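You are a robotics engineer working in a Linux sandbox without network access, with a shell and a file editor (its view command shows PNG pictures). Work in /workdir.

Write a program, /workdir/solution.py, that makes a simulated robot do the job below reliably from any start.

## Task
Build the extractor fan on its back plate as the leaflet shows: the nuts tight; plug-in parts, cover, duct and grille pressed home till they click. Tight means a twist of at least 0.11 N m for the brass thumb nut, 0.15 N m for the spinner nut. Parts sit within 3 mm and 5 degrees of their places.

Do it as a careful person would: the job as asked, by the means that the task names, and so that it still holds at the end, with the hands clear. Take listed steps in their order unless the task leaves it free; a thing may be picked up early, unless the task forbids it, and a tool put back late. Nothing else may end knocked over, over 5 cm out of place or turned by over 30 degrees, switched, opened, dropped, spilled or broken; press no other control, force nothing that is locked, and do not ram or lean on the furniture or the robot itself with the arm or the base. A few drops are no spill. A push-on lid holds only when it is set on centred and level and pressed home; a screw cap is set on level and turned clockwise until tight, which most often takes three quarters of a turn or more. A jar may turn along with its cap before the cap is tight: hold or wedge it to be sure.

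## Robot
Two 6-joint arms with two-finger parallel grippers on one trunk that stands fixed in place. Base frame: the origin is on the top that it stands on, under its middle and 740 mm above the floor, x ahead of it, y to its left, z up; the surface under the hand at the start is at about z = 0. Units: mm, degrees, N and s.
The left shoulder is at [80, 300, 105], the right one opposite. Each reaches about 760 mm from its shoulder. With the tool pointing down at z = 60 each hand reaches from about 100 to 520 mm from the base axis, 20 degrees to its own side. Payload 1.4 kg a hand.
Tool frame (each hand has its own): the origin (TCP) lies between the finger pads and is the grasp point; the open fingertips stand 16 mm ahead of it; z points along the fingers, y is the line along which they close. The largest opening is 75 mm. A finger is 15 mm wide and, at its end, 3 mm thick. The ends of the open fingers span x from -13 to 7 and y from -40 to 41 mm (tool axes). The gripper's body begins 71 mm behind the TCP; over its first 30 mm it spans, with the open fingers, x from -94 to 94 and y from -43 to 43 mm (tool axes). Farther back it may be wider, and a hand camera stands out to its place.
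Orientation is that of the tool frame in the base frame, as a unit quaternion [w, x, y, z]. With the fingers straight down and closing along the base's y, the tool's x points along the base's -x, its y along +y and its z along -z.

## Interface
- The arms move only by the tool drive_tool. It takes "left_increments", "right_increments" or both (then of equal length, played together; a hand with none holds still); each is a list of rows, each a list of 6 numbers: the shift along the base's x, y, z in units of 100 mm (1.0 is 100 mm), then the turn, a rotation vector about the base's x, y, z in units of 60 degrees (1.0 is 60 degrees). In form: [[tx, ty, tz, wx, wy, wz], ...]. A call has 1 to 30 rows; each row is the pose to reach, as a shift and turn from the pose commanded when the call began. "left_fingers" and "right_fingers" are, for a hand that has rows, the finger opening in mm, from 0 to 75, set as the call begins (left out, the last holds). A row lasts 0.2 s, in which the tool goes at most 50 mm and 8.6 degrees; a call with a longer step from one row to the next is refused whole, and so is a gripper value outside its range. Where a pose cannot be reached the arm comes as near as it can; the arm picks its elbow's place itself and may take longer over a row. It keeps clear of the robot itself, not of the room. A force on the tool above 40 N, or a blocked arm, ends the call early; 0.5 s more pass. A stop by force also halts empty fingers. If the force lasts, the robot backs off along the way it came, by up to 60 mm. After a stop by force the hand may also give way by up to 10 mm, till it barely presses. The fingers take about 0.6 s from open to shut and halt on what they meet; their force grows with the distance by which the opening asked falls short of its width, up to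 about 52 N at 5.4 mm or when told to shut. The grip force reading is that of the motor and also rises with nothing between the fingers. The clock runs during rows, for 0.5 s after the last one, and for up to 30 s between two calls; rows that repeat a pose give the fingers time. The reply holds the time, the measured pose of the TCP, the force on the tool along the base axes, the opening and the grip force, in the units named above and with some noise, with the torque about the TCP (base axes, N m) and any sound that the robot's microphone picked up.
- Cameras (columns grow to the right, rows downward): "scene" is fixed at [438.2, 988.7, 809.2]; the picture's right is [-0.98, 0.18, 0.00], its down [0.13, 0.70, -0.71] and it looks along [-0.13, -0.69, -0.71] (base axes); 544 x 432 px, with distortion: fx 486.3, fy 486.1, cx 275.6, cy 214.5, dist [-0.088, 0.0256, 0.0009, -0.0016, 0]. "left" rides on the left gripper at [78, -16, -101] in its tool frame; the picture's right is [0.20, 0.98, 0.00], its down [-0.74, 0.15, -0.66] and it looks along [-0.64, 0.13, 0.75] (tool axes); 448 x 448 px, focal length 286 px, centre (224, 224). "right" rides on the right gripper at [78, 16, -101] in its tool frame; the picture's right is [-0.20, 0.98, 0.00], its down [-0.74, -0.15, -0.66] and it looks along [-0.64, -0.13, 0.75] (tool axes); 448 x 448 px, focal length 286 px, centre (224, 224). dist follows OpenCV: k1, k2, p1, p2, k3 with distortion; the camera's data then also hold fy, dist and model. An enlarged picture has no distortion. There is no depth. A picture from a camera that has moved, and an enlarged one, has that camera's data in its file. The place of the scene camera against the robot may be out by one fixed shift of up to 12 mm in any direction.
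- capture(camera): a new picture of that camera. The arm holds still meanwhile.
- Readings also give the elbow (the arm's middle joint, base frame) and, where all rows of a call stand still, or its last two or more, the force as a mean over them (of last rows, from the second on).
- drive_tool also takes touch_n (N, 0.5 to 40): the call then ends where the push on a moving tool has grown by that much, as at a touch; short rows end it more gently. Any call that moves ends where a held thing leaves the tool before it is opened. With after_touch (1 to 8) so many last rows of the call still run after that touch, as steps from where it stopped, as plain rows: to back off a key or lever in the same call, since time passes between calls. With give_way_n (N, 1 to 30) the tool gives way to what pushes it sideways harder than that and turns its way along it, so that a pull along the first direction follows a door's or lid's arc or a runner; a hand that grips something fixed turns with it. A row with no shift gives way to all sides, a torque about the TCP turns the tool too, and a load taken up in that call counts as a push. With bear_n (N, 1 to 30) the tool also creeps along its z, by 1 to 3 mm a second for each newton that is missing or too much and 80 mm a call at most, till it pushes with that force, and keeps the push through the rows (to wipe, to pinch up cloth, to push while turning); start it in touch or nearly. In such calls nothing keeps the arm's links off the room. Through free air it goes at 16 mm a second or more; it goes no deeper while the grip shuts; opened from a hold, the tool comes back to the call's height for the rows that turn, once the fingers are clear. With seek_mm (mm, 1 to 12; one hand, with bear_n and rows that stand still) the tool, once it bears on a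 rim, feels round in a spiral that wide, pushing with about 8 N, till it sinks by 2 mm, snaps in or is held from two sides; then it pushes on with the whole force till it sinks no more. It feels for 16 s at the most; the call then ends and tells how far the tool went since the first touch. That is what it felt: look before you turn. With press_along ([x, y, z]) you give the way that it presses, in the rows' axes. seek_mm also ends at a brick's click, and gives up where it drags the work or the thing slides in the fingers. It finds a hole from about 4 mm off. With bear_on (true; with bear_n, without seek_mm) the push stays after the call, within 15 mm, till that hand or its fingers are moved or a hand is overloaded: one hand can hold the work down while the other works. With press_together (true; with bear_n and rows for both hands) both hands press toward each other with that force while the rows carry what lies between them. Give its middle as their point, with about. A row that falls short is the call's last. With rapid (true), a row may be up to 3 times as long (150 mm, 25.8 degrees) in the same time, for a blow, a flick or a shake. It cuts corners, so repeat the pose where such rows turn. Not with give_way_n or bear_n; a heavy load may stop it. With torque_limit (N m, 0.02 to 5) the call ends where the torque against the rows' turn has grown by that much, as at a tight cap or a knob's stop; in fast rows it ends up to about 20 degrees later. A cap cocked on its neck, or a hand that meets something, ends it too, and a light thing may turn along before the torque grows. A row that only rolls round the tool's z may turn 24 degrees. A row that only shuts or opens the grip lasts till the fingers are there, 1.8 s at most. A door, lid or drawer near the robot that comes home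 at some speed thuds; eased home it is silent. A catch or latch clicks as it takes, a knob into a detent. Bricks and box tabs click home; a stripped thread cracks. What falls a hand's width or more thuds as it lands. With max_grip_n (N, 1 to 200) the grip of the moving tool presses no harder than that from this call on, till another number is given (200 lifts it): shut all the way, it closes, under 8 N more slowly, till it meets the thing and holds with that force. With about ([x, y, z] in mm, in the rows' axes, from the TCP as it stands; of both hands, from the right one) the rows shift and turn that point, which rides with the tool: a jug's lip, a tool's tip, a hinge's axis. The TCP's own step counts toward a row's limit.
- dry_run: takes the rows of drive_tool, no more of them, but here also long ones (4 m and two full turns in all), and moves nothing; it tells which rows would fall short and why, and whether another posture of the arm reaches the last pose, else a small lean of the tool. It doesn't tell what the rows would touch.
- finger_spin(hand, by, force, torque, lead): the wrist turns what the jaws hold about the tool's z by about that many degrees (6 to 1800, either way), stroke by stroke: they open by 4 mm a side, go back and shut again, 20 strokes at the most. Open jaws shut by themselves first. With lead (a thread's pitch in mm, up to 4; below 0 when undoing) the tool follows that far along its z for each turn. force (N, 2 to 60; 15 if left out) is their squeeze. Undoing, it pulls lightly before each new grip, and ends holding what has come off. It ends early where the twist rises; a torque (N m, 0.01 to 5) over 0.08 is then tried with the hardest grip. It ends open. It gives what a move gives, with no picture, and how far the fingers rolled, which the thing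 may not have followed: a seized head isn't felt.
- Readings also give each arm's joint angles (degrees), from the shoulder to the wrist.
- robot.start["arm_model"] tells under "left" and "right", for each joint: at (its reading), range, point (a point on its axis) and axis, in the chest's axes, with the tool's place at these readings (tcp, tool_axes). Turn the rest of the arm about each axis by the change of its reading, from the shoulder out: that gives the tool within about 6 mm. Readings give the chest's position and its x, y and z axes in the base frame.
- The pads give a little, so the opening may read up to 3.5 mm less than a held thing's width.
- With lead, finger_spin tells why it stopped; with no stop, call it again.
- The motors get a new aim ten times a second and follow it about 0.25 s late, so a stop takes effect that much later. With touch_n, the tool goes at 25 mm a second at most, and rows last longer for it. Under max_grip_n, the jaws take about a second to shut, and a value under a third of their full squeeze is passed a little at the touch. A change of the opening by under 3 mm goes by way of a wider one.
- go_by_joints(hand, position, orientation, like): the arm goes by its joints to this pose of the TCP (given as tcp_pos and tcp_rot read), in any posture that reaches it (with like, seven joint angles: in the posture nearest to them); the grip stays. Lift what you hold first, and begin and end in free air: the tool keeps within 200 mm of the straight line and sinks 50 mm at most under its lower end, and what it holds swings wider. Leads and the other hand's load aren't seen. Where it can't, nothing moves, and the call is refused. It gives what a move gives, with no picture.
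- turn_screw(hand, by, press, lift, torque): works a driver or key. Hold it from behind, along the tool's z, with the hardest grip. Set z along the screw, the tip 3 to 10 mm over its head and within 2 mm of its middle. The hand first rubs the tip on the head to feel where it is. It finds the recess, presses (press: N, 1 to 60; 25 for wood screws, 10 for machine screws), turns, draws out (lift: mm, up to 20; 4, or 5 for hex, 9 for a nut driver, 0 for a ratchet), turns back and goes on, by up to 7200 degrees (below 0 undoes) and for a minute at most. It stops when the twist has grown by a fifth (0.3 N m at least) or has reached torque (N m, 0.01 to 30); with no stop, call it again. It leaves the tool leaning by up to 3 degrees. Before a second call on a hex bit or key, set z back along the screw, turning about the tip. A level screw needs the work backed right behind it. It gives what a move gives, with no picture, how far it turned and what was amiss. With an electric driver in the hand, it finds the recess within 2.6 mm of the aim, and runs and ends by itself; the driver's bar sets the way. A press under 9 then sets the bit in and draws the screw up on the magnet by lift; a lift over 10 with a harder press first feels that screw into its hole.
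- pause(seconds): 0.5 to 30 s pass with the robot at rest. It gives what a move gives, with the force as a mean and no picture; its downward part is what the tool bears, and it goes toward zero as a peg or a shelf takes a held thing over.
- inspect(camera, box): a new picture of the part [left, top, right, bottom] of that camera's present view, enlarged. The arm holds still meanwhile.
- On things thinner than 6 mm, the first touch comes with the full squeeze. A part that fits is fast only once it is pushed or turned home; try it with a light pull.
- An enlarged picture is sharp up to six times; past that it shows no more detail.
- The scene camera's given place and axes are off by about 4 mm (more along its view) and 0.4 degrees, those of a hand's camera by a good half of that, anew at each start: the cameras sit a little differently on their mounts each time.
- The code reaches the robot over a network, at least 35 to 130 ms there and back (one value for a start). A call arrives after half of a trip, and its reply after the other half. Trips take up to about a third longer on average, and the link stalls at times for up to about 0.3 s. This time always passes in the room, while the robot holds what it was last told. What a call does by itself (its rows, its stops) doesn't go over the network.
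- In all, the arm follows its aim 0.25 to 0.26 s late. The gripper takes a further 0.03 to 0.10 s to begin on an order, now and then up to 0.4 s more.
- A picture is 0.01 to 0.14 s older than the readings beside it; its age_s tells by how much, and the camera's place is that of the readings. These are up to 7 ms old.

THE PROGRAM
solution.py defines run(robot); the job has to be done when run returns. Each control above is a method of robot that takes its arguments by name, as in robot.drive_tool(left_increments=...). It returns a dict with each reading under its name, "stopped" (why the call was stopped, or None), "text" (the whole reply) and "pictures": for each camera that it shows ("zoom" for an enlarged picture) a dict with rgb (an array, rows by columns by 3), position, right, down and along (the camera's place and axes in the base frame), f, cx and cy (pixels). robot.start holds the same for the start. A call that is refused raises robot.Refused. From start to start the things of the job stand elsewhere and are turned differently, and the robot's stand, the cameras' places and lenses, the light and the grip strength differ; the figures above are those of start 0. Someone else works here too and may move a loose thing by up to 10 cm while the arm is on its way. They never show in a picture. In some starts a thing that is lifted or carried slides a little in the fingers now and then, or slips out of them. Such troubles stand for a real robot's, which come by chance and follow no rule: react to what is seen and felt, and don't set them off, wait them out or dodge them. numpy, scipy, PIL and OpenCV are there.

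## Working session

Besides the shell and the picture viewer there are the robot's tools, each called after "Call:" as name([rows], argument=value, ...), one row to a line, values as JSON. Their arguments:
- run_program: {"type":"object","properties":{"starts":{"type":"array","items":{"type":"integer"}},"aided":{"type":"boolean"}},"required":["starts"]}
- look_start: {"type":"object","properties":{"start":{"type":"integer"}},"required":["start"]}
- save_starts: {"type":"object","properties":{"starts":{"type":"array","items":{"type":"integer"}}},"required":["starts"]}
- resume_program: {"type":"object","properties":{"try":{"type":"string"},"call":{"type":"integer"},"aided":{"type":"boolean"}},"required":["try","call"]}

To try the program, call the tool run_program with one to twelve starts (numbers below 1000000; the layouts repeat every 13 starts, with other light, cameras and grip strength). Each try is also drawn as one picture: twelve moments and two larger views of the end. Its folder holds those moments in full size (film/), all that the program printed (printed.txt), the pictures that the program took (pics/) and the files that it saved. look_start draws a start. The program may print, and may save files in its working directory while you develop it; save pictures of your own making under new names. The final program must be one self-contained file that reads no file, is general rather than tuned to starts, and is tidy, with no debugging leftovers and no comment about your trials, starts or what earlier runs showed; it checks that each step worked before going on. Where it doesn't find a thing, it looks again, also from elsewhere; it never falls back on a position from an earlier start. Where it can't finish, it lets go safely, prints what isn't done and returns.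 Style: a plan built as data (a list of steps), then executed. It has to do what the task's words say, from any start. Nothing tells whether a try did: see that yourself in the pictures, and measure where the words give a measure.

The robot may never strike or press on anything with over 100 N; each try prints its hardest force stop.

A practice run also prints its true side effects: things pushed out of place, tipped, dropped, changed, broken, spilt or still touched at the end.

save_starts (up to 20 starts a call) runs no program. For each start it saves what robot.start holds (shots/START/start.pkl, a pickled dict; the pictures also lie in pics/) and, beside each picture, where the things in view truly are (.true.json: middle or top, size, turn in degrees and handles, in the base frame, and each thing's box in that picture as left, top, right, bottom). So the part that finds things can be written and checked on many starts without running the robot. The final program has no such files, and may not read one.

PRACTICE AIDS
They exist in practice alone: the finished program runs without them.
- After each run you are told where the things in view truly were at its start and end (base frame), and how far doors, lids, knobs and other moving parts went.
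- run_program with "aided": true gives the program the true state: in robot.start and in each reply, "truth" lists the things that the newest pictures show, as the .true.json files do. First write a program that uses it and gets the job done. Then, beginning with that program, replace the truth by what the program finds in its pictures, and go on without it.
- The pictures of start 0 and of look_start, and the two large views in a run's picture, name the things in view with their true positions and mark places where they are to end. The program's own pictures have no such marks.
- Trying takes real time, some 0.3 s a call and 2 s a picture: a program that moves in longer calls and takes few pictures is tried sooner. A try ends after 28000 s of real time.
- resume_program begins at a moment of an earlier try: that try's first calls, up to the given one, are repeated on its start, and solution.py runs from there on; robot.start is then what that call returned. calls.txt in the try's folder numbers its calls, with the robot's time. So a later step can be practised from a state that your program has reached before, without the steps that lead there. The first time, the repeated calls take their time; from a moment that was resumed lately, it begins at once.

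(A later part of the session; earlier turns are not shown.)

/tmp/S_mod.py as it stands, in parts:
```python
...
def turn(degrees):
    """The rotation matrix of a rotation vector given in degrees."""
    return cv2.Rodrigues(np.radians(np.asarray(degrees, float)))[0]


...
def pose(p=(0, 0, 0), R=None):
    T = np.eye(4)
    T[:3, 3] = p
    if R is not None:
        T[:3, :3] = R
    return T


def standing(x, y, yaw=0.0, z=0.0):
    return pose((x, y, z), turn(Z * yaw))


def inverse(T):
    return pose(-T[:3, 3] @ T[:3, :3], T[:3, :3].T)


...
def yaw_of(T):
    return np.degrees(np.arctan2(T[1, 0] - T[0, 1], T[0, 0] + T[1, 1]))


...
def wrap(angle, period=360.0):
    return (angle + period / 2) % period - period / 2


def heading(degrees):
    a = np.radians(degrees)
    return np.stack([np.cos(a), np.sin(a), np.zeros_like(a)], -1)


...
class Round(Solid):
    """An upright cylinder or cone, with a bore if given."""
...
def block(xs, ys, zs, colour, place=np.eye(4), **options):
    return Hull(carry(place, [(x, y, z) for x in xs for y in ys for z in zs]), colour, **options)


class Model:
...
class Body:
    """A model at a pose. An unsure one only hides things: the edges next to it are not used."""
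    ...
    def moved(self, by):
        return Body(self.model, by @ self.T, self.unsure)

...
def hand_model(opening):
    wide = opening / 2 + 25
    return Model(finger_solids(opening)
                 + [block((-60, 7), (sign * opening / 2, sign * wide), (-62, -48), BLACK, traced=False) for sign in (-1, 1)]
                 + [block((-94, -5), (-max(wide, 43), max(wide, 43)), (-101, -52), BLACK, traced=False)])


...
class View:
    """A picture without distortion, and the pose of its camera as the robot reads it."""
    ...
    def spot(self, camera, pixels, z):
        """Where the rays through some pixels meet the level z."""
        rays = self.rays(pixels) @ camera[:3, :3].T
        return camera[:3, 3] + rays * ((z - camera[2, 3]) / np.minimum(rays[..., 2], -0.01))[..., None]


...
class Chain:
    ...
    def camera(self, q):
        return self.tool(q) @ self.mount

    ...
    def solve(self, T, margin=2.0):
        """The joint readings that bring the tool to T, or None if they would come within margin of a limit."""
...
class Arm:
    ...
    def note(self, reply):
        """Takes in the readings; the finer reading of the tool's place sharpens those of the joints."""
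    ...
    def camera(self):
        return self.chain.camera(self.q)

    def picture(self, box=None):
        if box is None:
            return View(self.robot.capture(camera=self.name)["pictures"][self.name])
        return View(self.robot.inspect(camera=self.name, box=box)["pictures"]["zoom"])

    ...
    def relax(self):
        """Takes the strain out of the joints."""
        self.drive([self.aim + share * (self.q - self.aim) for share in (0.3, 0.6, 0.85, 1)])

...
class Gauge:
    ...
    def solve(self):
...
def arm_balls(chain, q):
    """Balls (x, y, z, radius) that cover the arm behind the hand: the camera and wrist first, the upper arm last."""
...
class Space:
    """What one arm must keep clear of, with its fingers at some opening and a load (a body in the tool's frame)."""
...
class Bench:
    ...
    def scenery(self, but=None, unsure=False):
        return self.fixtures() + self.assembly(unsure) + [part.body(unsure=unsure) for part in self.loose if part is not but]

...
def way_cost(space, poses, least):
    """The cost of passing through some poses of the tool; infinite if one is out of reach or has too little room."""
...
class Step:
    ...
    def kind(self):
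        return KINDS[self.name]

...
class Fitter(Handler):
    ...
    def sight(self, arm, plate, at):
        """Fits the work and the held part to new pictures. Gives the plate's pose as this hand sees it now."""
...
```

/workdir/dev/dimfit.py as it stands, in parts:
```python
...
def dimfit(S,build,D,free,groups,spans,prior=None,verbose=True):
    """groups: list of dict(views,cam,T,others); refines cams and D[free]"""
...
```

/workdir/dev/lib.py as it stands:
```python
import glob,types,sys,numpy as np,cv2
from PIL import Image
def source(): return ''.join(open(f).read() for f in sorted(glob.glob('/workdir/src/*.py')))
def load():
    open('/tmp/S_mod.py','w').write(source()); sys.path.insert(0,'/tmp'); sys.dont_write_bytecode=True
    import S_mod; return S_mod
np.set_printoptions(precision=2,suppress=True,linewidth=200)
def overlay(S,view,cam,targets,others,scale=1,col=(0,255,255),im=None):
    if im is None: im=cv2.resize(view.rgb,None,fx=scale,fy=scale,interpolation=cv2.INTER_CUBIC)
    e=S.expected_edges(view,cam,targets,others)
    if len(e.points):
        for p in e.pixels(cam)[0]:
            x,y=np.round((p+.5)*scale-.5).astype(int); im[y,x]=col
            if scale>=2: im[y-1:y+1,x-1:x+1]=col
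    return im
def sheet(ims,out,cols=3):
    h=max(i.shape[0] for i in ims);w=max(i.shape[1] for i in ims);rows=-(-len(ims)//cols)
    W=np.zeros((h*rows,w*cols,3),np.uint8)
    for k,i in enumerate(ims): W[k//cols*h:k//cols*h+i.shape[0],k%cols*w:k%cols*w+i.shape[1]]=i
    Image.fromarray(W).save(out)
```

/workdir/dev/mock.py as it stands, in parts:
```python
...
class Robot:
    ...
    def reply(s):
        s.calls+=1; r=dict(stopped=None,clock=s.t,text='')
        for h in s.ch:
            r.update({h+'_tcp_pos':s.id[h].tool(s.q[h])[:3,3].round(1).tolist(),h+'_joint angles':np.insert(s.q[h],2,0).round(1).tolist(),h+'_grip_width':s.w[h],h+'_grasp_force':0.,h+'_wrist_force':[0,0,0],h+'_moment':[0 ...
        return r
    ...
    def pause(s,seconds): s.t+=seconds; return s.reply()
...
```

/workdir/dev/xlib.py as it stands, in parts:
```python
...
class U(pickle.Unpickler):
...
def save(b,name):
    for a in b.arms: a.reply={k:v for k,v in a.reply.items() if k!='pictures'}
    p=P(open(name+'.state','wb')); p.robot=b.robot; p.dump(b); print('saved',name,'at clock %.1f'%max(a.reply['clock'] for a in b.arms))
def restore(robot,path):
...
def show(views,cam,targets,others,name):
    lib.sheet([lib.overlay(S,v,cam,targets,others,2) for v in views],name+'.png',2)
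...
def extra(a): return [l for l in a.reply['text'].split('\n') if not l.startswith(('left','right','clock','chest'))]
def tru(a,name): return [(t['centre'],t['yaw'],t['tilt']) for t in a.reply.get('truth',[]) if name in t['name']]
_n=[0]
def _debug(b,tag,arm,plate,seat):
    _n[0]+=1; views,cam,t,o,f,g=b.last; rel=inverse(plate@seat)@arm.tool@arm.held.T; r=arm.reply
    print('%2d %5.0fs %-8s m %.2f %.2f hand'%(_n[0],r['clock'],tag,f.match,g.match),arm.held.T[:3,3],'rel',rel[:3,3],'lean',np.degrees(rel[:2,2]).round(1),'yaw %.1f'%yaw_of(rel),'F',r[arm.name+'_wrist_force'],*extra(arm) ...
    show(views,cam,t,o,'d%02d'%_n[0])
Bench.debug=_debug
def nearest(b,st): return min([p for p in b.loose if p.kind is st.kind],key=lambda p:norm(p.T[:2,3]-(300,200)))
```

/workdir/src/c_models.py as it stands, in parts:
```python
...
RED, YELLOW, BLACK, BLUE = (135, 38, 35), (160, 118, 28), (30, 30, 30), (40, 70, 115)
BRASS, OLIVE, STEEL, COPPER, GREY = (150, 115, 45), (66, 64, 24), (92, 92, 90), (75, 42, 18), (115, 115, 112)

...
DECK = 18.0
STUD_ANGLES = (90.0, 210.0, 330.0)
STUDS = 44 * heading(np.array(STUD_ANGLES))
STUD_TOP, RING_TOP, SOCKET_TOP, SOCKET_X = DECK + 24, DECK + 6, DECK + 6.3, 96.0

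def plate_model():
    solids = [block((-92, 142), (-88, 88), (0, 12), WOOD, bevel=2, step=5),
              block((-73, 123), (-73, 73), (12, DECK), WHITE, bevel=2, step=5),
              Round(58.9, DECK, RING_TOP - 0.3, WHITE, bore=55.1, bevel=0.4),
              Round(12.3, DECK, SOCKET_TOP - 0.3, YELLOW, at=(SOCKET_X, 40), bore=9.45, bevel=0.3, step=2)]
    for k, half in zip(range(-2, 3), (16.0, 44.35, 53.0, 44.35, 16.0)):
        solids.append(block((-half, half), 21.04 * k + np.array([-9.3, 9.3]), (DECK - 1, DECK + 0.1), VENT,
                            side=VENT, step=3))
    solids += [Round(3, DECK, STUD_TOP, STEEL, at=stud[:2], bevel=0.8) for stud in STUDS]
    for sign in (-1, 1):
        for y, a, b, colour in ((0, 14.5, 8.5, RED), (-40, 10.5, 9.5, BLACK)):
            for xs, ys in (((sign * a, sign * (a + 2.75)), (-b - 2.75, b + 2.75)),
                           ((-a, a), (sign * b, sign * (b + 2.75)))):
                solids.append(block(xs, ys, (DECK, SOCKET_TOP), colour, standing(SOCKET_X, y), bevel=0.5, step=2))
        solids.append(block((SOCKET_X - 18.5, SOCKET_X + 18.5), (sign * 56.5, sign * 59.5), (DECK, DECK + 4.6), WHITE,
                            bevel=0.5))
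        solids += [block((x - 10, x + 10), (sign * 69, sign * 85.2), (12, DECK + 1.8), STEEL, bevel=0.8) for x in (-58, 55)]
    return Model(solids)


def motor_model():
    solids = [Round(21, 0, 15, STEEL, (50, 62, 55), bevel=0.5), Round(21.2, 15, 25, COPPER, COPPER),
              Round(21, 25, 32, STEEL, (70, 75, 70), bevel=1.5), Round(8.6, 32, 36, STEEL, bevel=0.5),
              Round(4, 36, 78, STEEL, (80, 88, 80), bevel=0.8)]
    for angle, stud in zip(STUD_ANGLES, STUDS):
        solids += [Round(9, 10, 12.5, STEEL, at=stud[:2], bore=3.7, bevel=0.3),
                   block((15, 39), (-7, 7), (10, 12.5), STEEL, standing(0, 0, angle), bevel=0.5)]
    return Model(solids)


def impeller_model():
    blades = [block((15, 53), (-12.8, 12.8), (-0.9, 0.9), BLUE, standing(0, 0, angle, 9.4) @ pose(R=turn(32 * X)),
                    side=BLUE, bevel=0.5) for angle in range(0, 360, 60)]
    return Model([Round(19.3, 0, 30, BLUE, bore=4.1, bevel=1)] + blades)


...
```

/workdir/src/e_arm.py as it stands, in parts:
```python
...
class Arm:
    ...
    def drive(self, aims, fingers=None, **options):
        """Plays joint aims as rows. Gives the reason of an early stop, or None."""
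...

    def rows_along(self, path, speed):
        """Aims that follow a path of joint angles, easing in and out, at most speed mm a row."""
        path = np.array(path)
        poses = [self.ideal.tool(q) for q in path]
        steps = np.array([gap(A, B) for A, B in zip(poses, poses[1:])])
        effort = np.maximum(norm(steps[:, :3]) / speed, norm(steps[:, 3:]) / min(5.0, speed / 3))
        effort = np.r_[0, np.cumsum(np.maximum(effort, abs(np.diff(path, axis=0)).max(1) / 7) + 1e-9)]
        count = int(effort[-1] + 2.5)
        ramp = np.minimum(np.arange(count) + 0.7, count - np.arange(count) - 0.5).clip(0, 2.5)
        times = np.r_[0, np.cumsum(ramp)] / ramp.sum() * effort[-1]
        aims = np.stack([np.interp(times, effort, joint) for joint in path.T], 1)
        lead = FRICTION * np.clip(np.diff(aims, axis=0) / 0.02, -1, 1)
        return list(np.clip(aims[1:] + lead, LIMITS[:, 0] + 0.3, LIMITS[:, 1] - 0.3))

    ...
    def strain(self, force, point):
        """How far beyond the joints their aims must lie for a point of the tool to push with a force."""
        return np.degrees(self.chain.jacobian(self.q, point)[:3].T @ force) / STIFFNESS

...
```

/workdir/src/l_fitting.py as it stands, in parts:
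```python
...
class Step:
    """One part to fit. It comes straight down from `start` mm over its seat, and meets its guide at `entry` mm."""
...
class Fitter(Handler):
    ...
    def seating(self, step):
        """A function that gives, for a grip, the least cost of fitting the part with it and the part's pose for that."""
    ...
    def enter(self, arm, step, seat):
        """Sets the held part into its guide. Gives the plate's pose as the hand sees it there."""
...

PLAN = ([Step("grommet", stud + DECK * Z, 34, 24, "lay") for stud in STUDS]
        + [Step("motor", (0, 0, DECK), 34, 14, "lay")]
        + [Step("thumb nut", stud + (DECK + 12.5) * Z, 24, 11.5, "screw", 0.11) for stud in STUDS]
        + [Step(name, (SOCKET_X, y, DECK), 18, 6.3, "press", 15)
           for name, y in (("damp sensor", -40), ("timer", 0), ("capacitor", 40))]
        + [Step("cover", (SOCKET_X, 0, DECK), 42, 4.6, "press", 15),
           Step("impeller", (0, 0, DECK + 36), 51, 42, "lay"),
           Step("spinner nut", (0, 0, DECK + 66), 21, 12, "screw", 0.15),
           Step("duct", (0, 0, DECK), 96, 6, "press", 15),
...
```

```bash
cd /workdir && cat >> dev/xlib.py <<'E'
def pic(path):
    from PIL import Image
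    p=json.load(open(path.replace('.png','.json'))); p['rgb']=np.array(Image.open(path).convert('RGB')); return View(p)
def offline(path):
    u=U(open(path,'rb')); u.robot=None; return u.load()
E
python - <<'E'
s=open('/workdir/dev/xlib.py').read()
s=s.replace("    show(views,cam,t,o,'d%02d'%_n[0])\n","    show(views,cam,t,o,'d%02d'%_n[0])\n    pickle.dump(dict(tag=tag,kind=arm.held.kind.name,pics=[dict(rgb=v.rgb,f=v.f,cx=v.centre[0]+.5,cy=v.centre[1]+.5,position=v.read[:3,3],right=v.read[:3,0],down=v.read[:3,1],along=v.read[:3,2]) for v in views],cam=inverse(plate)@cam,tool=inverse(plate)@arm.tool,held=arm.held.T,opening=arm.opening,seat=seat,fitted=[(p.kind.name,p.T) for p in b.fitted]),open('d%02d.pkl'%_n[0],'wb'))\n")
open('/workdir/dev/xlib.py','w').write(s)
E
ls runs/021_start4/pics | tr '\n' ' '; cat runs/021_start4/pics/248_left.json; cat > dev/t19.py <<'E'
import sys; sys.path.insert(0,'/workdir/dev')
from xlib import *
from dimfit import dimfit
from types import SimpleNamespace as N
b=offline('/workdir/runs/021_start4/done3.state'); L=b.left
def camof(v):
    q=L.ideal.solve(v.read@inverse(L.ideal.mount),-5); return L.chain.camera(q),L.chain.tool(q)
fs=sorted(os.listdir('/workdir/runs/021_start4/pics')); G=[]
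for f in fs:
    if f.endswith('left.png') and f'{int(f[:3])+1:03d}_zoom.png' in fs:
        vs=[pic('/workdir/runs/021_start4/pics/'+x) for x in (f,f'{int(f[:3])+1:03d}_zoom.png')]
        cam,tool=camof(vs[0]); cam,tool=inverse(b.plate)@cam,inverse(b.plate)@tool; motor=int(f[:3])>200
        held=Body(MODELS['motor' if motor else 'grommet'],tool@pose((0,0,32 if motor else 16.5),tool[:3,:3].T@turn(Z*0)),True)
        o=[Body(hand_model(41 if motor else 14),tool,True),held]
        r=fit(vs,cam,[Body(PLATE,np.eye(4))],o,np.eye(4),[3,3,3,.7,.7,.7],[3,2,1.2,.8]); print(f,'%.2f'%r.match,(inverse(r.move)@tool)[:3,3])
        m=inverse(r.move); G.append(dict(name=f,views=vs,cam=m@cam,T=np.eye(4),others=[x.moved(m) for x in o],prior=[.05]*3+[.02]*3,motor=motor))
pickle.dump(G,open('/tmp/G.pkl','wb'))
def studs(S,d):
    d=N(**d); return Model([x for s in d.R*heading(np.array(STUD_ANGLES)) for x in (Round(d.r,DECK,d.h-d.c,STEEL,at=s[:2],step=1),Round(d.r,d.h-d.c,d.h,(130,130,125),at=s[:2],top_radius=d.r-d.c,step=1))])
g=[x for x in G if not x['motor']]
for x in g: x['others']=x['others']+[Body(Model(PLATE.solids[:9]),np.eye(4))]
D=dimfit(S,studs,dict(r=3,h=43,c=1.2,R=44),['r','h','R'],g,[1.5,1,1,.7,.7])
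ims=[lib.overlay(S,x['views'][0],x['cam'],[Body(studs(S,D),np.eye(4))],x['others'],4)[0:900,300:1500] for x in g[:1]+g[5:6]]+[lib.overlay(S,x['views'][1],x['cam'],[Body(studs(S,D),np.eye(4))],x['others'],2) for x in (g[4],g[-1])]
lib.sheet([cv2.resize(i,None,fx=.75,fy=.75,interpolation=cv2.INTER_AREA) for i in ims],'/tmp/a.png',2)
E
python dev/t19.py
```

```text
116_zoom.json 116_zoom.png 128_left.json 128_left.png 129_zoom.json 129_zoom.png 131_left.json 131_left.png 133_zoom.json 133_zoom.png 136_left.json 136_left.png 137_zoom.json 137_zoom.png 150_left.json 150_left.png 151_zoom.json 151_zoom.png 153_left.json 153_left.png 154_zoom.json 154_zoom.png 157_left.json 157_left.png 158_zoom.json 158_zoom.png 165_zoom.json 165_zoom.png 176_left.json 176_left.png 177_zoom.json 177_zoom.png 179_left.json 179_left.png 180_zoom.json 180_zoom.png 183_left.json 183_left.png 184_zoom.json 184_zoom.png 196_left.json 196_left.png 197_zoom.json 197_zoom.png 199_left.json 199_left.png 200_zoom.json 200_zoom.png 202_left.json 202_left.png 203_zoom.json 203_zoom.png 211_zoom.json 211_zoom.png 221_left.json 221_left.png 222_zoom.json 222_zoom.png 225_left.json 225_left.png 226_zoom.json 226_zoom.png 236_left.json 236_left.png 237_zoom.json 237_zoom.png 241_left.json 241_left.png 242_zoom.json 242_zoom.png 245_left.json 245_left.png 246_zoom.json 246_zoom.png 248_left.json 248_left.png 249_zoom.json 249_zoom.png 256_zoom.json 256_zoom.png 270_left.json 270_left.png {"position": [321.6, 159.6, 147.5], "right": [-0.7117, 0.7025, 0.0051], "down": [0.5186, 0.5205, 0.6784], "along": [0.4738, 0.4855, -0.7347], "f": 285.5, "cx": 224.0, "cy": 224.0, "age_s": 0.044}128_left.png 0.91 [-37.54 -23.22  68.19]
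136_left.png 0.91 [-37.52 -21.43  61.86]
150_left.png 0.92 [-38.44 -22.49  54.63]
153_left.png 0.91 [-37.78 -22.57  47.69]
157_left.png 0.91 [-37.64 -22.62  34.21]
176_left.png 0.89 [ 37.05 -22.85  69.49]
179_left.png 0.90 [ 37.01 -21.86  64.32]
183_left.png 0.89 [ 37.69 -20.85  64.54]
196_left.png 0.90 [ 37.07 -22.15  55.38]
199_left.png 0.92 [ 36.54 -21.84  48.2 ]
202_left.png 0.79 [ 36.59 -21.79  35.99]
221_left.png 0.86 [ 0.16  0.05 80.21]
225_left.png 0.89 [ 0.15 -0.29 66.7 ]
236_left.png 0.87 [ 0.07  0.09 68.39]
241_left.png 0.90 [-0.35 -0.22 58.16]
245_left.png 0.90 [-0.37 -0.12 51.63]
248_left.png 0.92 [-0.25 -0.37 50.51]
match 0.79 r=2.90(0.05) h=41.51(0.19) R=44.15(0.08)
```

View /tmp/a.png

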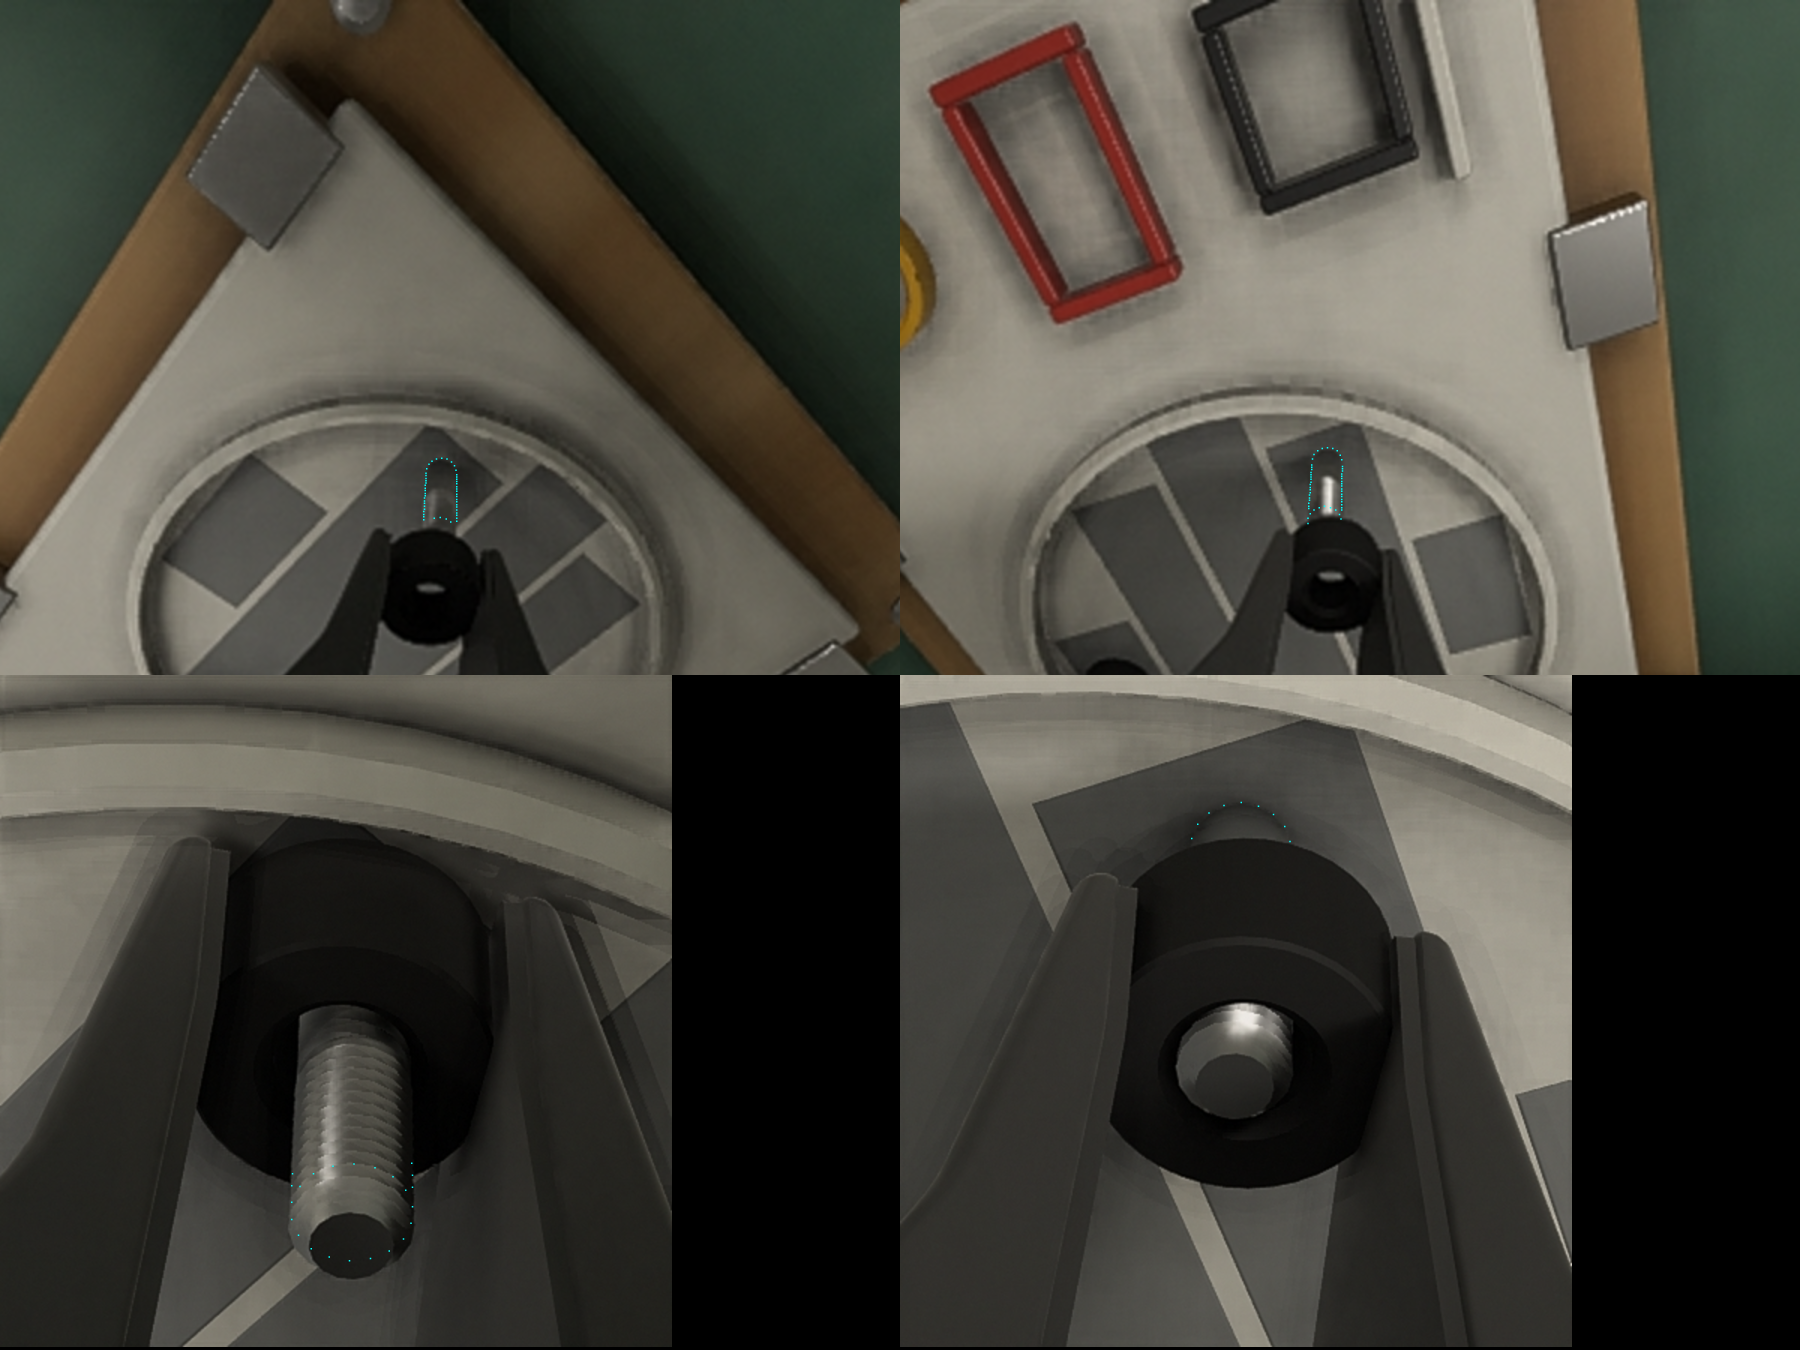

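```bash
cd /workdir && cat > dev/t20.py <<'E'
import sys; sys.path.insert(0,'/workdir/dev')
from xlib import *
from dimfit import dimfit
from types import SimpleNamespace as N
G=pickle.load(open('/tmp/G.pkl','rb')); g=[x for x in G if not x['motor']]
for x,px,s in((g[4],(234,380),STUDS[1]),(g[-1],(223.3,274),STUDS[2])):
    for z in(42,43,44): print(x['name'],z,x['views'][1].spot(x['cam'],np.array(px),z)-s)
def motor(S,d):
    d=N(**d); s=[S.Round(d.r,0,d.c0,S.STEEL,(60,66,60),bevel=.5),S.Round(d.rc,d.c0,d.c1,S.COPPER,S.COPPER),S.Round(d.r,d.c1,d.hb,(60,60,58),(80,80,76),bevel=d.v),
       S.Round(d.rb,d.hb,d.hs,(60,60,58),(80,80,76),bevel=.5),S.Round(d.rs,d.hs,d.h,(50,50,48),(80,84,78),bevel=1.2)]
    for a in(90,210,330):
        s+=[S.Round(d.re,d.l0,d.l1,S.STEEL,at=d.lr*S.heading(a)[:2],bore=d.b,bevel=.3,step=1),S.block((15,d.lr-5),(-d.w,d.w),(d.l0,d.l1),S.STEEL,S.standing(0,0,a),bevel=.5)]
    return S.Model(s)
m=[x for x in G if x['motor']]; z0=m[-1]['others'][0].T
seat=pose((0,0,20))
for x in m:
    tool=x['others'][0].T; x['T']=tool@inverse(z0)@seat; x['prior']=[.7,.7,.7,.3,.3,.3]
    x['others']=[x['others'][0],Body(PLATE,np.eye(4))]+[Body(MODELS['grommet'],pose(s+DECK*Z)) for s in STUDS]
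m[-1]['prior']=[.3,.3,.3,.1,.1,.1]
D=dict(r=21,rc=21.2,c0=13,c1=23,hb=30,rb=8.5,hs=34,rs=4,h=78,re=9,l0=8,l1=11,lr=44,b=4,w=7,v=1.5)
D=dimfit(S,motor,D,'c0 c1 hb rb hs rs re l1 b w'.split(),m[-3:],[2,1.5,1.5,1,1,.7,.7])
ims=[lib.overlay(S,x['views'][1],x['cam'],[Body(motor(S,D),x['T'])],x['others'],2) for x in (m[-3],m[-1])]
lib.sheet(ims,'/tmp/a.png',2)
E
python dev/t20.py
```

```text
157_left.png 42 [ 0.4   0.31 42.  ]
157_left.png 43 [-0.18 -0.2  43.  ]
157_left.png 44 [-0.77 -0.72 44.  ]
199_left.png 42 [-0.48  0.03 42.  ]
199_left.png 43 [ 0.15 -0.2  43.  ]
199_left.png 44 [ 0.78 -0.44 44.  ]
skip hb
skip hb
skip hb
skip hb
skip hb
skip hb
match 0.91 c0=15.32(0.12) c1=24.50(0.11) hb=30.48(0.10) rb=5.66(0.16) hs=32.12(0.38) rs=3.88(0.02) re=8.90(0.05) l1=11.03(0.15) b=3.87(0.03) w=7.10(0.09)
```

View /tmp/a.png

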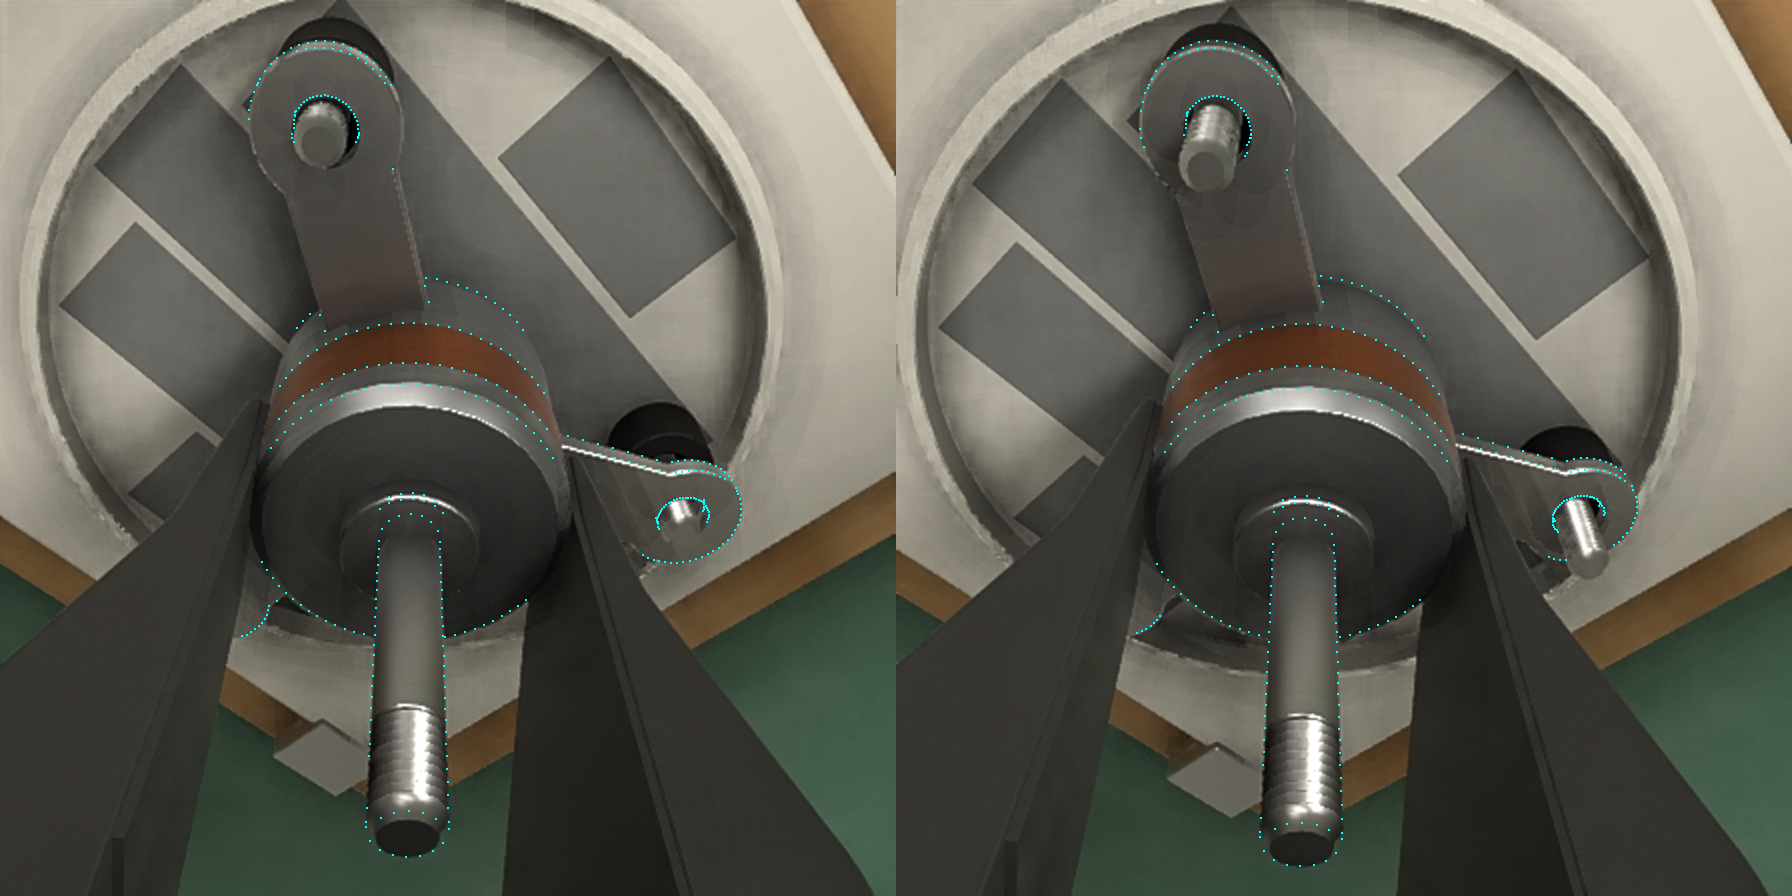

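```bash
cd /workdir && python - <<'E'
s=open('src/c_models.py').read()
s=s.replace("DECK + 24, DECK + 6,","DECK + 25, DECK + 6,").replace("at=stud[:2], bevel=0.8) for stud","at=stud[:2], bevel=1.5) for stud")
old=s[s.index('def motor_model'):s.index('def impeller_model')]
new='''def motor_model():
    solids = [Round(21, 0, 15.3, STEEL, (60, 66, 60), bevel=0.5), Round(21.2, 15.3, 24.5, COPPER, COPPER),
              Round(21, 24.5, 30.8, IRON, (80, 80, 76), bevel=1.8), Round(8.8, 30.8, 35, IRON, IRON, bevel=0.5),
              Round(3.9, 35, 78, IRON, (80, 84, 78), bevel=1.2)]
    for angle, stud in zip(STUD_ANGLES, STUDS):
        solids += [Round(8.9, 8, 11, STEEL, at=stud[:2], bore=3.9, bevel=0.3, step=1),
                   block((15, 39), (-7.1, 7.1), (8, 11), STEEL, standing(0, 0, angle), bevel=0.5)]
    return Model(solids)


'''
s=s.replace(old,new).replace("BRASS, OLIVE, STEEL, COPPER, GREY = (150, 115, 45), (66, 64, 24), (92, 92, 90), (75, 42, 18), (115, 115, 112)","BRASS, OLIVE, COPPER = (150, 115, 45), (66, 64, 24), (75, 42, 18)\nSTEEL, IRON, GREY = (92, 92, 90), (58, 58, 56), (115, 115, 112)")
open('src/c_models.py','w').write(s)
s=open('src/l_fitting.py').read()
s=s.replace('DECK * Z, 34, 24,','DECK * Z, 35, 25,').replace('(0, 0, DECK), 34, 14,','(0, 0, DECK + 2), 33, 15,').replace('(DECK + 12.5) * Z, 24, 11.5,','(DECK + 13) * Z, 24, 12,').replace("(0, 0, DECK + 36), 51, 42","(0, 0, DECK + 37), 52, 43").replace("(0, 0, DECK + 66), 21, 12","(0, 0, DECK + 67), 22, 13")
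open('src/l_fitting.py','w').write(s)
E
cat > solution.py <<'E'
import sys; sys.path.insert(0,'/workdir/dev')
from xlib import *
def run(robot):
    b=restore(robot,'/workdir/runs/021_start4/held4.state'); L,R=b.arms; st=PLAN[4]
    b.fitted[3].T[2,3]=20
    seat=b.seating(st)(L.hold)[1]
    try: plate=b.enter(L,Step(st.name,st.at,st.start,st.entry+1.5,'screw'),seat)
    except Trouble as e: print(e); return
    save(b,'in4'); print(tru(L,'nut'),L.q)
    L.relax()
    r=L.note(robot.finger_spin(hand='left',by=360,lead=1.0,force=15)); print(r['text'])
    L.picture(); r=L.note(robot.pause(seconds=.5)); print(tru(L,'nut'),L.q)
    r=L.note(robot.finger_spin(hand='left',by=1800,lead=1.0,force=15,torque=0.14)); print(r['text'])
    L.picture(); r=L.note(robot.pause(seconds=.5)); print(tru(L,'nut'),L.q)
E
```

```text
(no output)
```

Call:
resume_program(try="021_start4", call=230, aided=true)

```text
start 4: the program ran to its end; ended at 461 s after 28 calls; force stops 0; side effects: xf nut2 is still touched; xf motor is still touched; picture: runs/022_start4/film.png
truly, at the start (base frame, mm): motor grommet middle [271.0, 340.0, 5.0], turned 106.0 degrees; motor grommet middle [439.0, 341.0, 5.0], turned 10.0 degrees; motor grommet middle [379.0, 416.0, 5.0], turned 18.0 degrees; fan motor middle [120.0, -8.0, 39.0], turned 154.0 degrees; impeller middle [459.0, -1.0, 15.0], turned 180.0 degrees; brass thumb nut middle [278.0, -38.0, 11.0], turned 77.0 degrees; brass thumb nut middle [280.0, -176.0, 11.0], turned 101.0 degrees; brass thumb nut middle [101.0, 134.0, 11.0], turned -10.0 degrees; spinner nut middle [345.0, -160.0, 10.0], turned 105.0 degrees; motor capacitor middle [280.0, 68.0, 16.0], turned 81.0 degrees; timer module middle [517.0,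 86.0, 15.0], turned -21.0 degrees; damp sensor middle [633.0, -142.0, 13.0], turned -95.0 degrees; wiring cover middle [452.0, -134.0, 21.0], turned -93.0 degrees; fan duct middle [488.0, 490.0, 46.0], turned -9.0 degrees; fan grille middle [219.0, 571.0, 12.0], turned 62.0 degrees; fan leaflet middle [711.0, 186.0, 133.0], turned -89.0 degrees
truly, at the end (base frame, mm): motor grommet middle [423.0, 220.0, 23.0], turned 89.0 degrees; motor grommet middle [358.0, 258.0, 23.0], turned -50.0 degrees; fan motor middle [390.0, 220.0, 59.0], turned -90.0 degrees; impeller middle [459.0, -1.0, 15.0], turned 180.0 degrees; brass thumb nut middle [278.0, -38.0, 11.0], turned 77.0 degrees; brass thumb nut middle [280.0, -176.0, 11.0], turned 101.0 degrees; brass thumb nut middle [424.0, 220.0, 48.0], turned -85.0 degrees; spinner nut middle [345.0, -160.0, 10.0], turned 105.0 degrees; motor capacitor middle [280.0, 68.0, 16.0], turned 81.0 degrees; timer module middle [517.0, 86.0, 15.0], turned -21.0 degrees; damp sensor middle [633.0, -142.0, 13.0], turned -95.0 degrees; wiring cover middle [452.0, -134.0, 21.0], turned -93.0 degrees; fan duct middle [488.0, 490.0, 46.0], turned -9.0 degrees; fan grille middle [219.0, 571.0, 12.0], turned 62.0 degrees; fan leaflet middle [711.0, 186.0, 133.0], turned -89.0 degrees
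 1   380s lowered  m 0.75 0.45 hand [ 0.04 -0.11 26.6 ] rel [-0.67  0.09  8.73] lean [ 0.9 -0.7] yaw 0.4 F [-2.1, 0.5, -0.1]
 2   384s pushed   m 0.77 0.40 hand [ 0.03 -0.17 26.49] rel [-0.34  0.49  6.69] lean [ 0.2 -0. ] yaw 0.3 F [7.7, -2.3, 5.3]
saved in4 at clock 383.5
[([278.0, -38.0, 11.0], 77.0, 0), ([280.0, -176.0, 11.0], 101.0, 0), ([424.0, 220.0, 48.0], 31.0, 0), ([345.0, -160.0, 10.0], 105.0, 0)] [13.07 33.18 75.31 71.22 90.92 -0.7 ]
clock: 422.6
left_tcp_pos: [428.0, 219.1, 51.2]
left_tcp_rot: [-0.014, 0.886, 0.464, -0.006]
left_wrist_force: [3.2, -1.7, 0.5]
left_moment: [-0.14, -0.14, 0.07]
left_grip_width: 16.6
left_grasp_force: 10.5
left_joint angles: [19.1, 23.1, 0.0, 93.6, 65.0, 90.6, -105.5]
left_elbow: [175.5, 257.8, 347.4]
right_tcp_pos: [240.3, -330.4, 165.4]
right_tcp_rot: [0.024, 0.106, 0.994, 0.008]
right_wrist_force: [0.2, -0.2, -0.3]
right_moment: [0.01, 0.0, -0.02]
right_grip_width: 0.0
right_grasp_force: 42.8
right_joint angles: [-10.9, -11.5, 0.0, 105.3, 83.6, 88.9, 1.2]
right_elbow: [25.2, -291.6, 363.7]
chest position: [0.1, 0.0, 105.0]
chest axes: [[1.0, 0.0, 0.0], [0.0, 1.0, 0.0], [0.0, 0.0, 1.0]]
fingers rolled: 118.0
strokes: 5
stopped: the arm has no room for the strokes
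[([278.0, -38.0, 11.0], 77.0, 0), ([280.0, -176.0, 11.0], 101.0, 0), ([424.0, 220.0, 48.0], -84.0, 0), ([345.0, -160.0, 10.0], 105.0, 0)] [  19.2    22.97   93.82   64.84   90.6  -106.09]
clock: 459.6
left_tcp_pos: [429.7, 218.7, 48.6]
left_tcp_rot: [0.001, 0.927, 0.375, 0.011]
left_wrist_force: [4.3, -1.8, 1.8]
left_moment: [0.05, 0.06, -0.03]
left_grip_width: 16.5
left_grasp_force: 14.5
left_joint angles: [18.7, 19.5, 0.0, 99.3, 60.1, 90.7, -117.2]
left_elbow: [162.5, 264.3, 352.2]
right_tcp_pos: [240.3, -330.4, 165.4]
right_tcp_rot: [0.024, 0.105, 0.994, 0.008]
right_wrist_force: [-0.3, -0.6, -0.9]
right_moment: [0.01, 0.03, -0.04]
right_grip_width: 0.0
right_grasp_force: 42.8
right_joint angles: [-10.9, -11.5, 0.0, 105.3, 83.5, 88.9, 1.2]
right_elbow: [25.2, -291.6, 363.7]
chest position: [0.1, 0.0, 105.0]
chest axes: [[1.0, 0.0, 0.0], [0.0, 1.0, 0.0], [0.0, 0.0, 1.0]]
fingers rolled: 3.0
strokes: 3
stopped: the arm has no room for the strokes
[([278.0, -38.0, 11.0], 77.0, 0), ([280.0, -176.0, 11.0], 101.0, 0), ([424.0, 220.0, 48.0], -85.0, 0), ([345.0, -160.0, 10.0], 105.0, 0)] [  18.68   19.55   99.33   60.1    90.7  -117.2 ]
```

```bash
cd /workdir && cat runs/022_start4/calls.txt | tail -12 | tr '\n' ';'; python - <<'E'
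s=open('src/e_arm.py').read()
s=s.replace("def rows_along(self, path, speed):\n        \"\"\"Aims that follow a path of joint angles, easing in and out, at most speed mm a row.\"\"\"","def rows_along(self, path, speed, spin=5.0):\n        \"\"\"Aims that follow a path of joint angles, easing in and out, by at most speed mm and spin degrees a row.\"\"\"")
s=s.replace("min(5.0, speed / 3))","min(spin, speed / 3))").replace(".max(1) / 7) + 1e-9)]",".max(1) / (spin + 2)) + 1e-9)]")
open('src/e_arm.py','w').write(s)
E
cat > solution.py <<'E'
import sys; sys.path.insert(0,'/workdir/dev')
from xlib import *
def run(robot):
    b=restore(robot,'/workdir/runs/022_start4/in4.state'); L,R=b.arms; st=PLAN[4]; L.relax()
    plate=b.sight(L,b.plate,st.seat[:3,3]); seat=plate@st.seat; rel=inverse(seat)@L.tool@L.held.T; y0=yaw_of(rel); h=rel[2,3]; G=inverse(L.held.T)
    G=pose((0,0,G[2,3]),turn(Z*yaw_of(G@DOWN.__class__.__call__(np.ndarray,0) if 0 else G@pose(R=DOWN)))@DOWN)
    T=lambda y,h:seat@standing(0,0,y,h)@G
    sp=Space(L,b.scenery(),arm_balls(R.chain,R.q),27)
    ok=[y for y in np.arange(-180,181,5) if way_cost(sp,[T(y0+y,0),T(y0+y,6)],3)<np.inf]; print('h',h,'free',ok)
    a=0
    while a+5 in ok: a+=5
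    e=0
    while e-5 in ok: e-=5
    print(a,e,L.chain.solve(T(y0+a,0)),L.chain.solve(T(y0+e,0)))
    def arc(y1,y2,h1,h2):
        n=int(abs(y2-y1)/4)+2; return [L.chain.solve(T(y0+y,z)) for y,z in zip(np.linspace(y1,y2,n),np.linspace(h1,h2,n))]
    def state(tag):
        rel=inverse(seat)@L.tool@inverse(G); t=[t for t in L.reply['truth'] if 'thumb' in t['name'] and t['centre'][2]>20][0]
        print(tag,'%.0f'%L.reply['clock'],rel[:3,3].round(1),'%.1f'%wrap(yaw_of(rel)-y0),'nut',t['centre'][2],t['yaw'],'F',L.reply['left_wrist_force'],'Mz',L.reply['left_moment'][2],'w',L.opening,L.reply['left_grasp_force'],L.reply['stopped'] or '',*extra(L)); return t['yaw']
    now=0; last=state('start')
    for k in range(18):
        rows=L.rows_along(arc(now,e,h,h-(now-e)/360),30,7.3); s=L.strain(-2*Z,np.zeros(3))
        L.drive([L.aim]*5+[r+s for r in rows]+[arc(e,e,h-.4,h-.4)[0]],fingers=0,max_grip_n=15); y=state('fwd'); h-=(now-e)/360
        slip=wrap(last-y-(now-e)); last=y
        rows=L.rows_along(arc(e,a,h,h),30,7.3); L.drive([L.aim]*3+rows+[arc(a,a,h,h)[0]],fingers=27); now=a
        if k<2: state('back')
        if k>1 and slip<-40: break
    save(b,'snug'); pickle.dump((seat,G,y0,a,e,h),open('arc.pkl','wb')); L.picture()
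E
```

```text
247 380.3 s capture;248 380.4 s inspect;249 383.5 s drive_tool;250 383.6 s capture;251 383.8 s inspect;252 386.2 s drive_tool;253 422.6 s finger_spin;254 422.8 s capture;255 423.9 s pause;256 459.6 s finger_spin;257 459.7 s capture;258 460.9 s pause;
```

```bash
cd /workdir && sed -i 's/yaw_of(G@DOWN.__class__.__call__(np.ndarray,0) if 0 else G@pose(R=DOWN))/yaw_of(G@pose(R=DOWN))/' solution.py
```

```text
(no output)
```

Call:
resume_program(try="022_start4", call=249, aided=true)

```text
start 4: the program ran to its end; ended at 579 s after 44 calls; force stops 0; side effects: none; picture: runs/023_start4/film.png
truly, at the start (base frame, mm): motor grommet middle [271.0, 340.0, 5.0], turned 106.0 degrees; motor grommet middle [439.0, 341.0, 5.0], turned 10.0 degrees; motor grommet middle [379.0, 416.0, 5.0], turned 18.0 degrees; fan motor middle [120.0, -8.0, 39.0], turned 154.0 degrees; impeller middle [459.0, -1.0, 15.0], turned 180.0 degrees; brass thumb nut middle [278.0, -38.0, 11.0], turned 77.0 degrees; brass thumb nut middle [280.0, -176.0, 11.0], turned 101.0 degrees; brass thumb nut middle [101.0, 134.0, 11.0], turned -10.0 degrees; spinner nut middle [345.0, -160.0, 10.0], turned 105.0 degrees; motor capacitor middle [280.0, 68.0, 16.0], turned 81.0 degrees; timer module middle [517.0, 86.0, 15.0], turned -21.0 degrees; damp sensor middle [633.0, -142.0, 13.0], turned -95.0 degrees; wiring cover middle [452.0, -134.0, 21.0], turned -93.0 degrees; fan duct middle [488.0, 490.0, 46.0], turned -9.0 degrees; fan grille middle [219.0, 571.0, 12.0], turned 62.0 degrees; fan leaflet middle [711.0, 186.0, 133.0], turned -89.0 degrees
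truly, at the end (base frame, mm): motor grommet middle [423.0, 220.0, 23.0], turned 90.0 degrees; motor grommet middle [358.0, 182.0, 23.0], turned 127.0 degrees; fan motor middle [391.0, 220.0, 59.0], turned -90.0 degrees; impeller middle [459.0, -1.0, 15.0], turned 180.0 degrees; brass thumb nut middle [278.0, -38.0, 11.0], turned 77.0 degrees; brass thumb nut middle [280.0, -176.0, 11.0], turned 101.0 degrees; brass thumb nut middle [424.0, 220.0, 42.0], turned 19.0 degrees; spinner nut middle [345.0, -160.0, 10.0], turned 105.0 degrees; motor capacitor middle [280.0, 68.0, 16.0], turned 81.0 degrees; timer module middle [517.0, 86.0, 15.0], turned -21.0 degrees; damp sensor middle [633.0, -142.0, 13.0], turned -95.0 degrees; wiring cover middle [452.0, -134.0, 21.0], turned -93.0 degrees; fan duct middle [488.0, 490.0, 46.0], turned -9.0 degrees; fan grille middle [219.0, 571.0, 12.0], turned 62.0 degrees; fan leaflet middle [711.0, 186.0, 133.0], turned -89.0 degrees
restore: q differs left [ 0.05  0.23 -0.32  0.25 -0.02  0.01]
h 6.672073390698948 free [np.int64(-120), np.int64(-115), np.int64(-110), np.int64(-105), np.int64(-100), np.int64(-95), np.int64(-90), np.int64(-85), np.int64(-80), np.int64(-75), np.int64(-70), np.int64(-65), np.int64(-60), np.int64(-55), np.int64(-50), np.int64(-45), np.int64(-40), np.int64(-35), np.int64(-30), np.int64(-25), np.int64(-20), np.int64(-15), np.int64(-10), np.int64(-5), np.int64(0), np.int64(5), np.int64(10), np.int64(15), np.int64(20), np.int64(25), np.int64(30), np.int64(35), np.int64(40), np.int64(45), np.int64(50), np.int64(55), np.int64(60), np.int64(65), np.int64(70), np.int64(75), np.int64(80), np.int64(85), np.int64(90), np.int64(95), np.int64(100), np.int64(105), np.int64(110), np.int64(115), np.int64(120)]
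120 -120 [  6.78  18.52  98.31  62.44  90.39 113.01] [  19.26   18.84   97.73   62.59   90.18 -114.5 ]
start 386 [-0.2 -0.9  6.7] 0.0 nut 48.0 31.0 F [-0.1, 0.2, 0.0] Mz -0.01 w 15.6 57.1 
fwd 392 [-1.   0.8  6.3] -119.0 nut 48.0 -88.0 F [-0.2, 0.0, -0.5] Mz 0.06 w 15.8 18.6 
back 402 [-0.3 -0.7  4.9] 119.4 nut 48.0 -89.0 F [1.4, -0.2, 0.9] Mz -0.07 w 27.1 0.0 
fwd 412 [-0.8  0.2  4. ] -119.1 nut 47.0 29.0 F [1.4, 0.0, 0.0] Mz 0.07 w 15.4 11.5 
back 421 [-0.7 -0.6  3.3] 119.5 nut 47.0 29.0 F [2.6, 0.2, 0.4] Mz -0.05 w 27.3 0.0 
fwd 432 [-0.5  0.3  2.4] -119.1 nut 46.0 161.0 F [0.9, 0.3, -1.0] Mz 0.04 w 15.4 11.3 
fwd 452 [-1.3  0.5  1.8] -119.0 nut 46.0 -65.0 F [1.3, -0.8, 0.2] Mz 0.03 w 15.5 9.6 
fwd 471 [-0.6 -0.1  1.6] -119.1 nut 45.0 58.0 F [3.6, -0.7, 0.2] Mz 0.06 w 16.2 14.4 
fwd 491 [-0.3 -0.3  0.4] -119.1 nut 44.0 178.0 F [1.2, -0.7, 0.4] Mz 0.07 w 16.0 14.5 
fwd 510 [-0.8 -0.2  0.1] -119.1 nut 44.0 -62.0 F [2.0, -0.8, 1.0] Mz 0.02 w 14.7 13.8 
fwd 530 [-1.3  0.1 -1.3] -119.1 nut 43.0 71.0 F [1.3, 0.2, -0.3] Mz 0.05 w 15.1 11.1 
fwd 550 [-1.1  0.2 -1. ] -119.1 nut 42.0 -155.0 F [1.1, -1.0, 0.4] Mz 0.05 w 15.4 11.1 
fwd 570 [-1.5  0.6 -2.1] -119.1 nut 42.0 19.0 F [2.2, -0.8, 0.0] Mz 0.04 w 15.5 12.3 
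saved snug at clock 578.7
```

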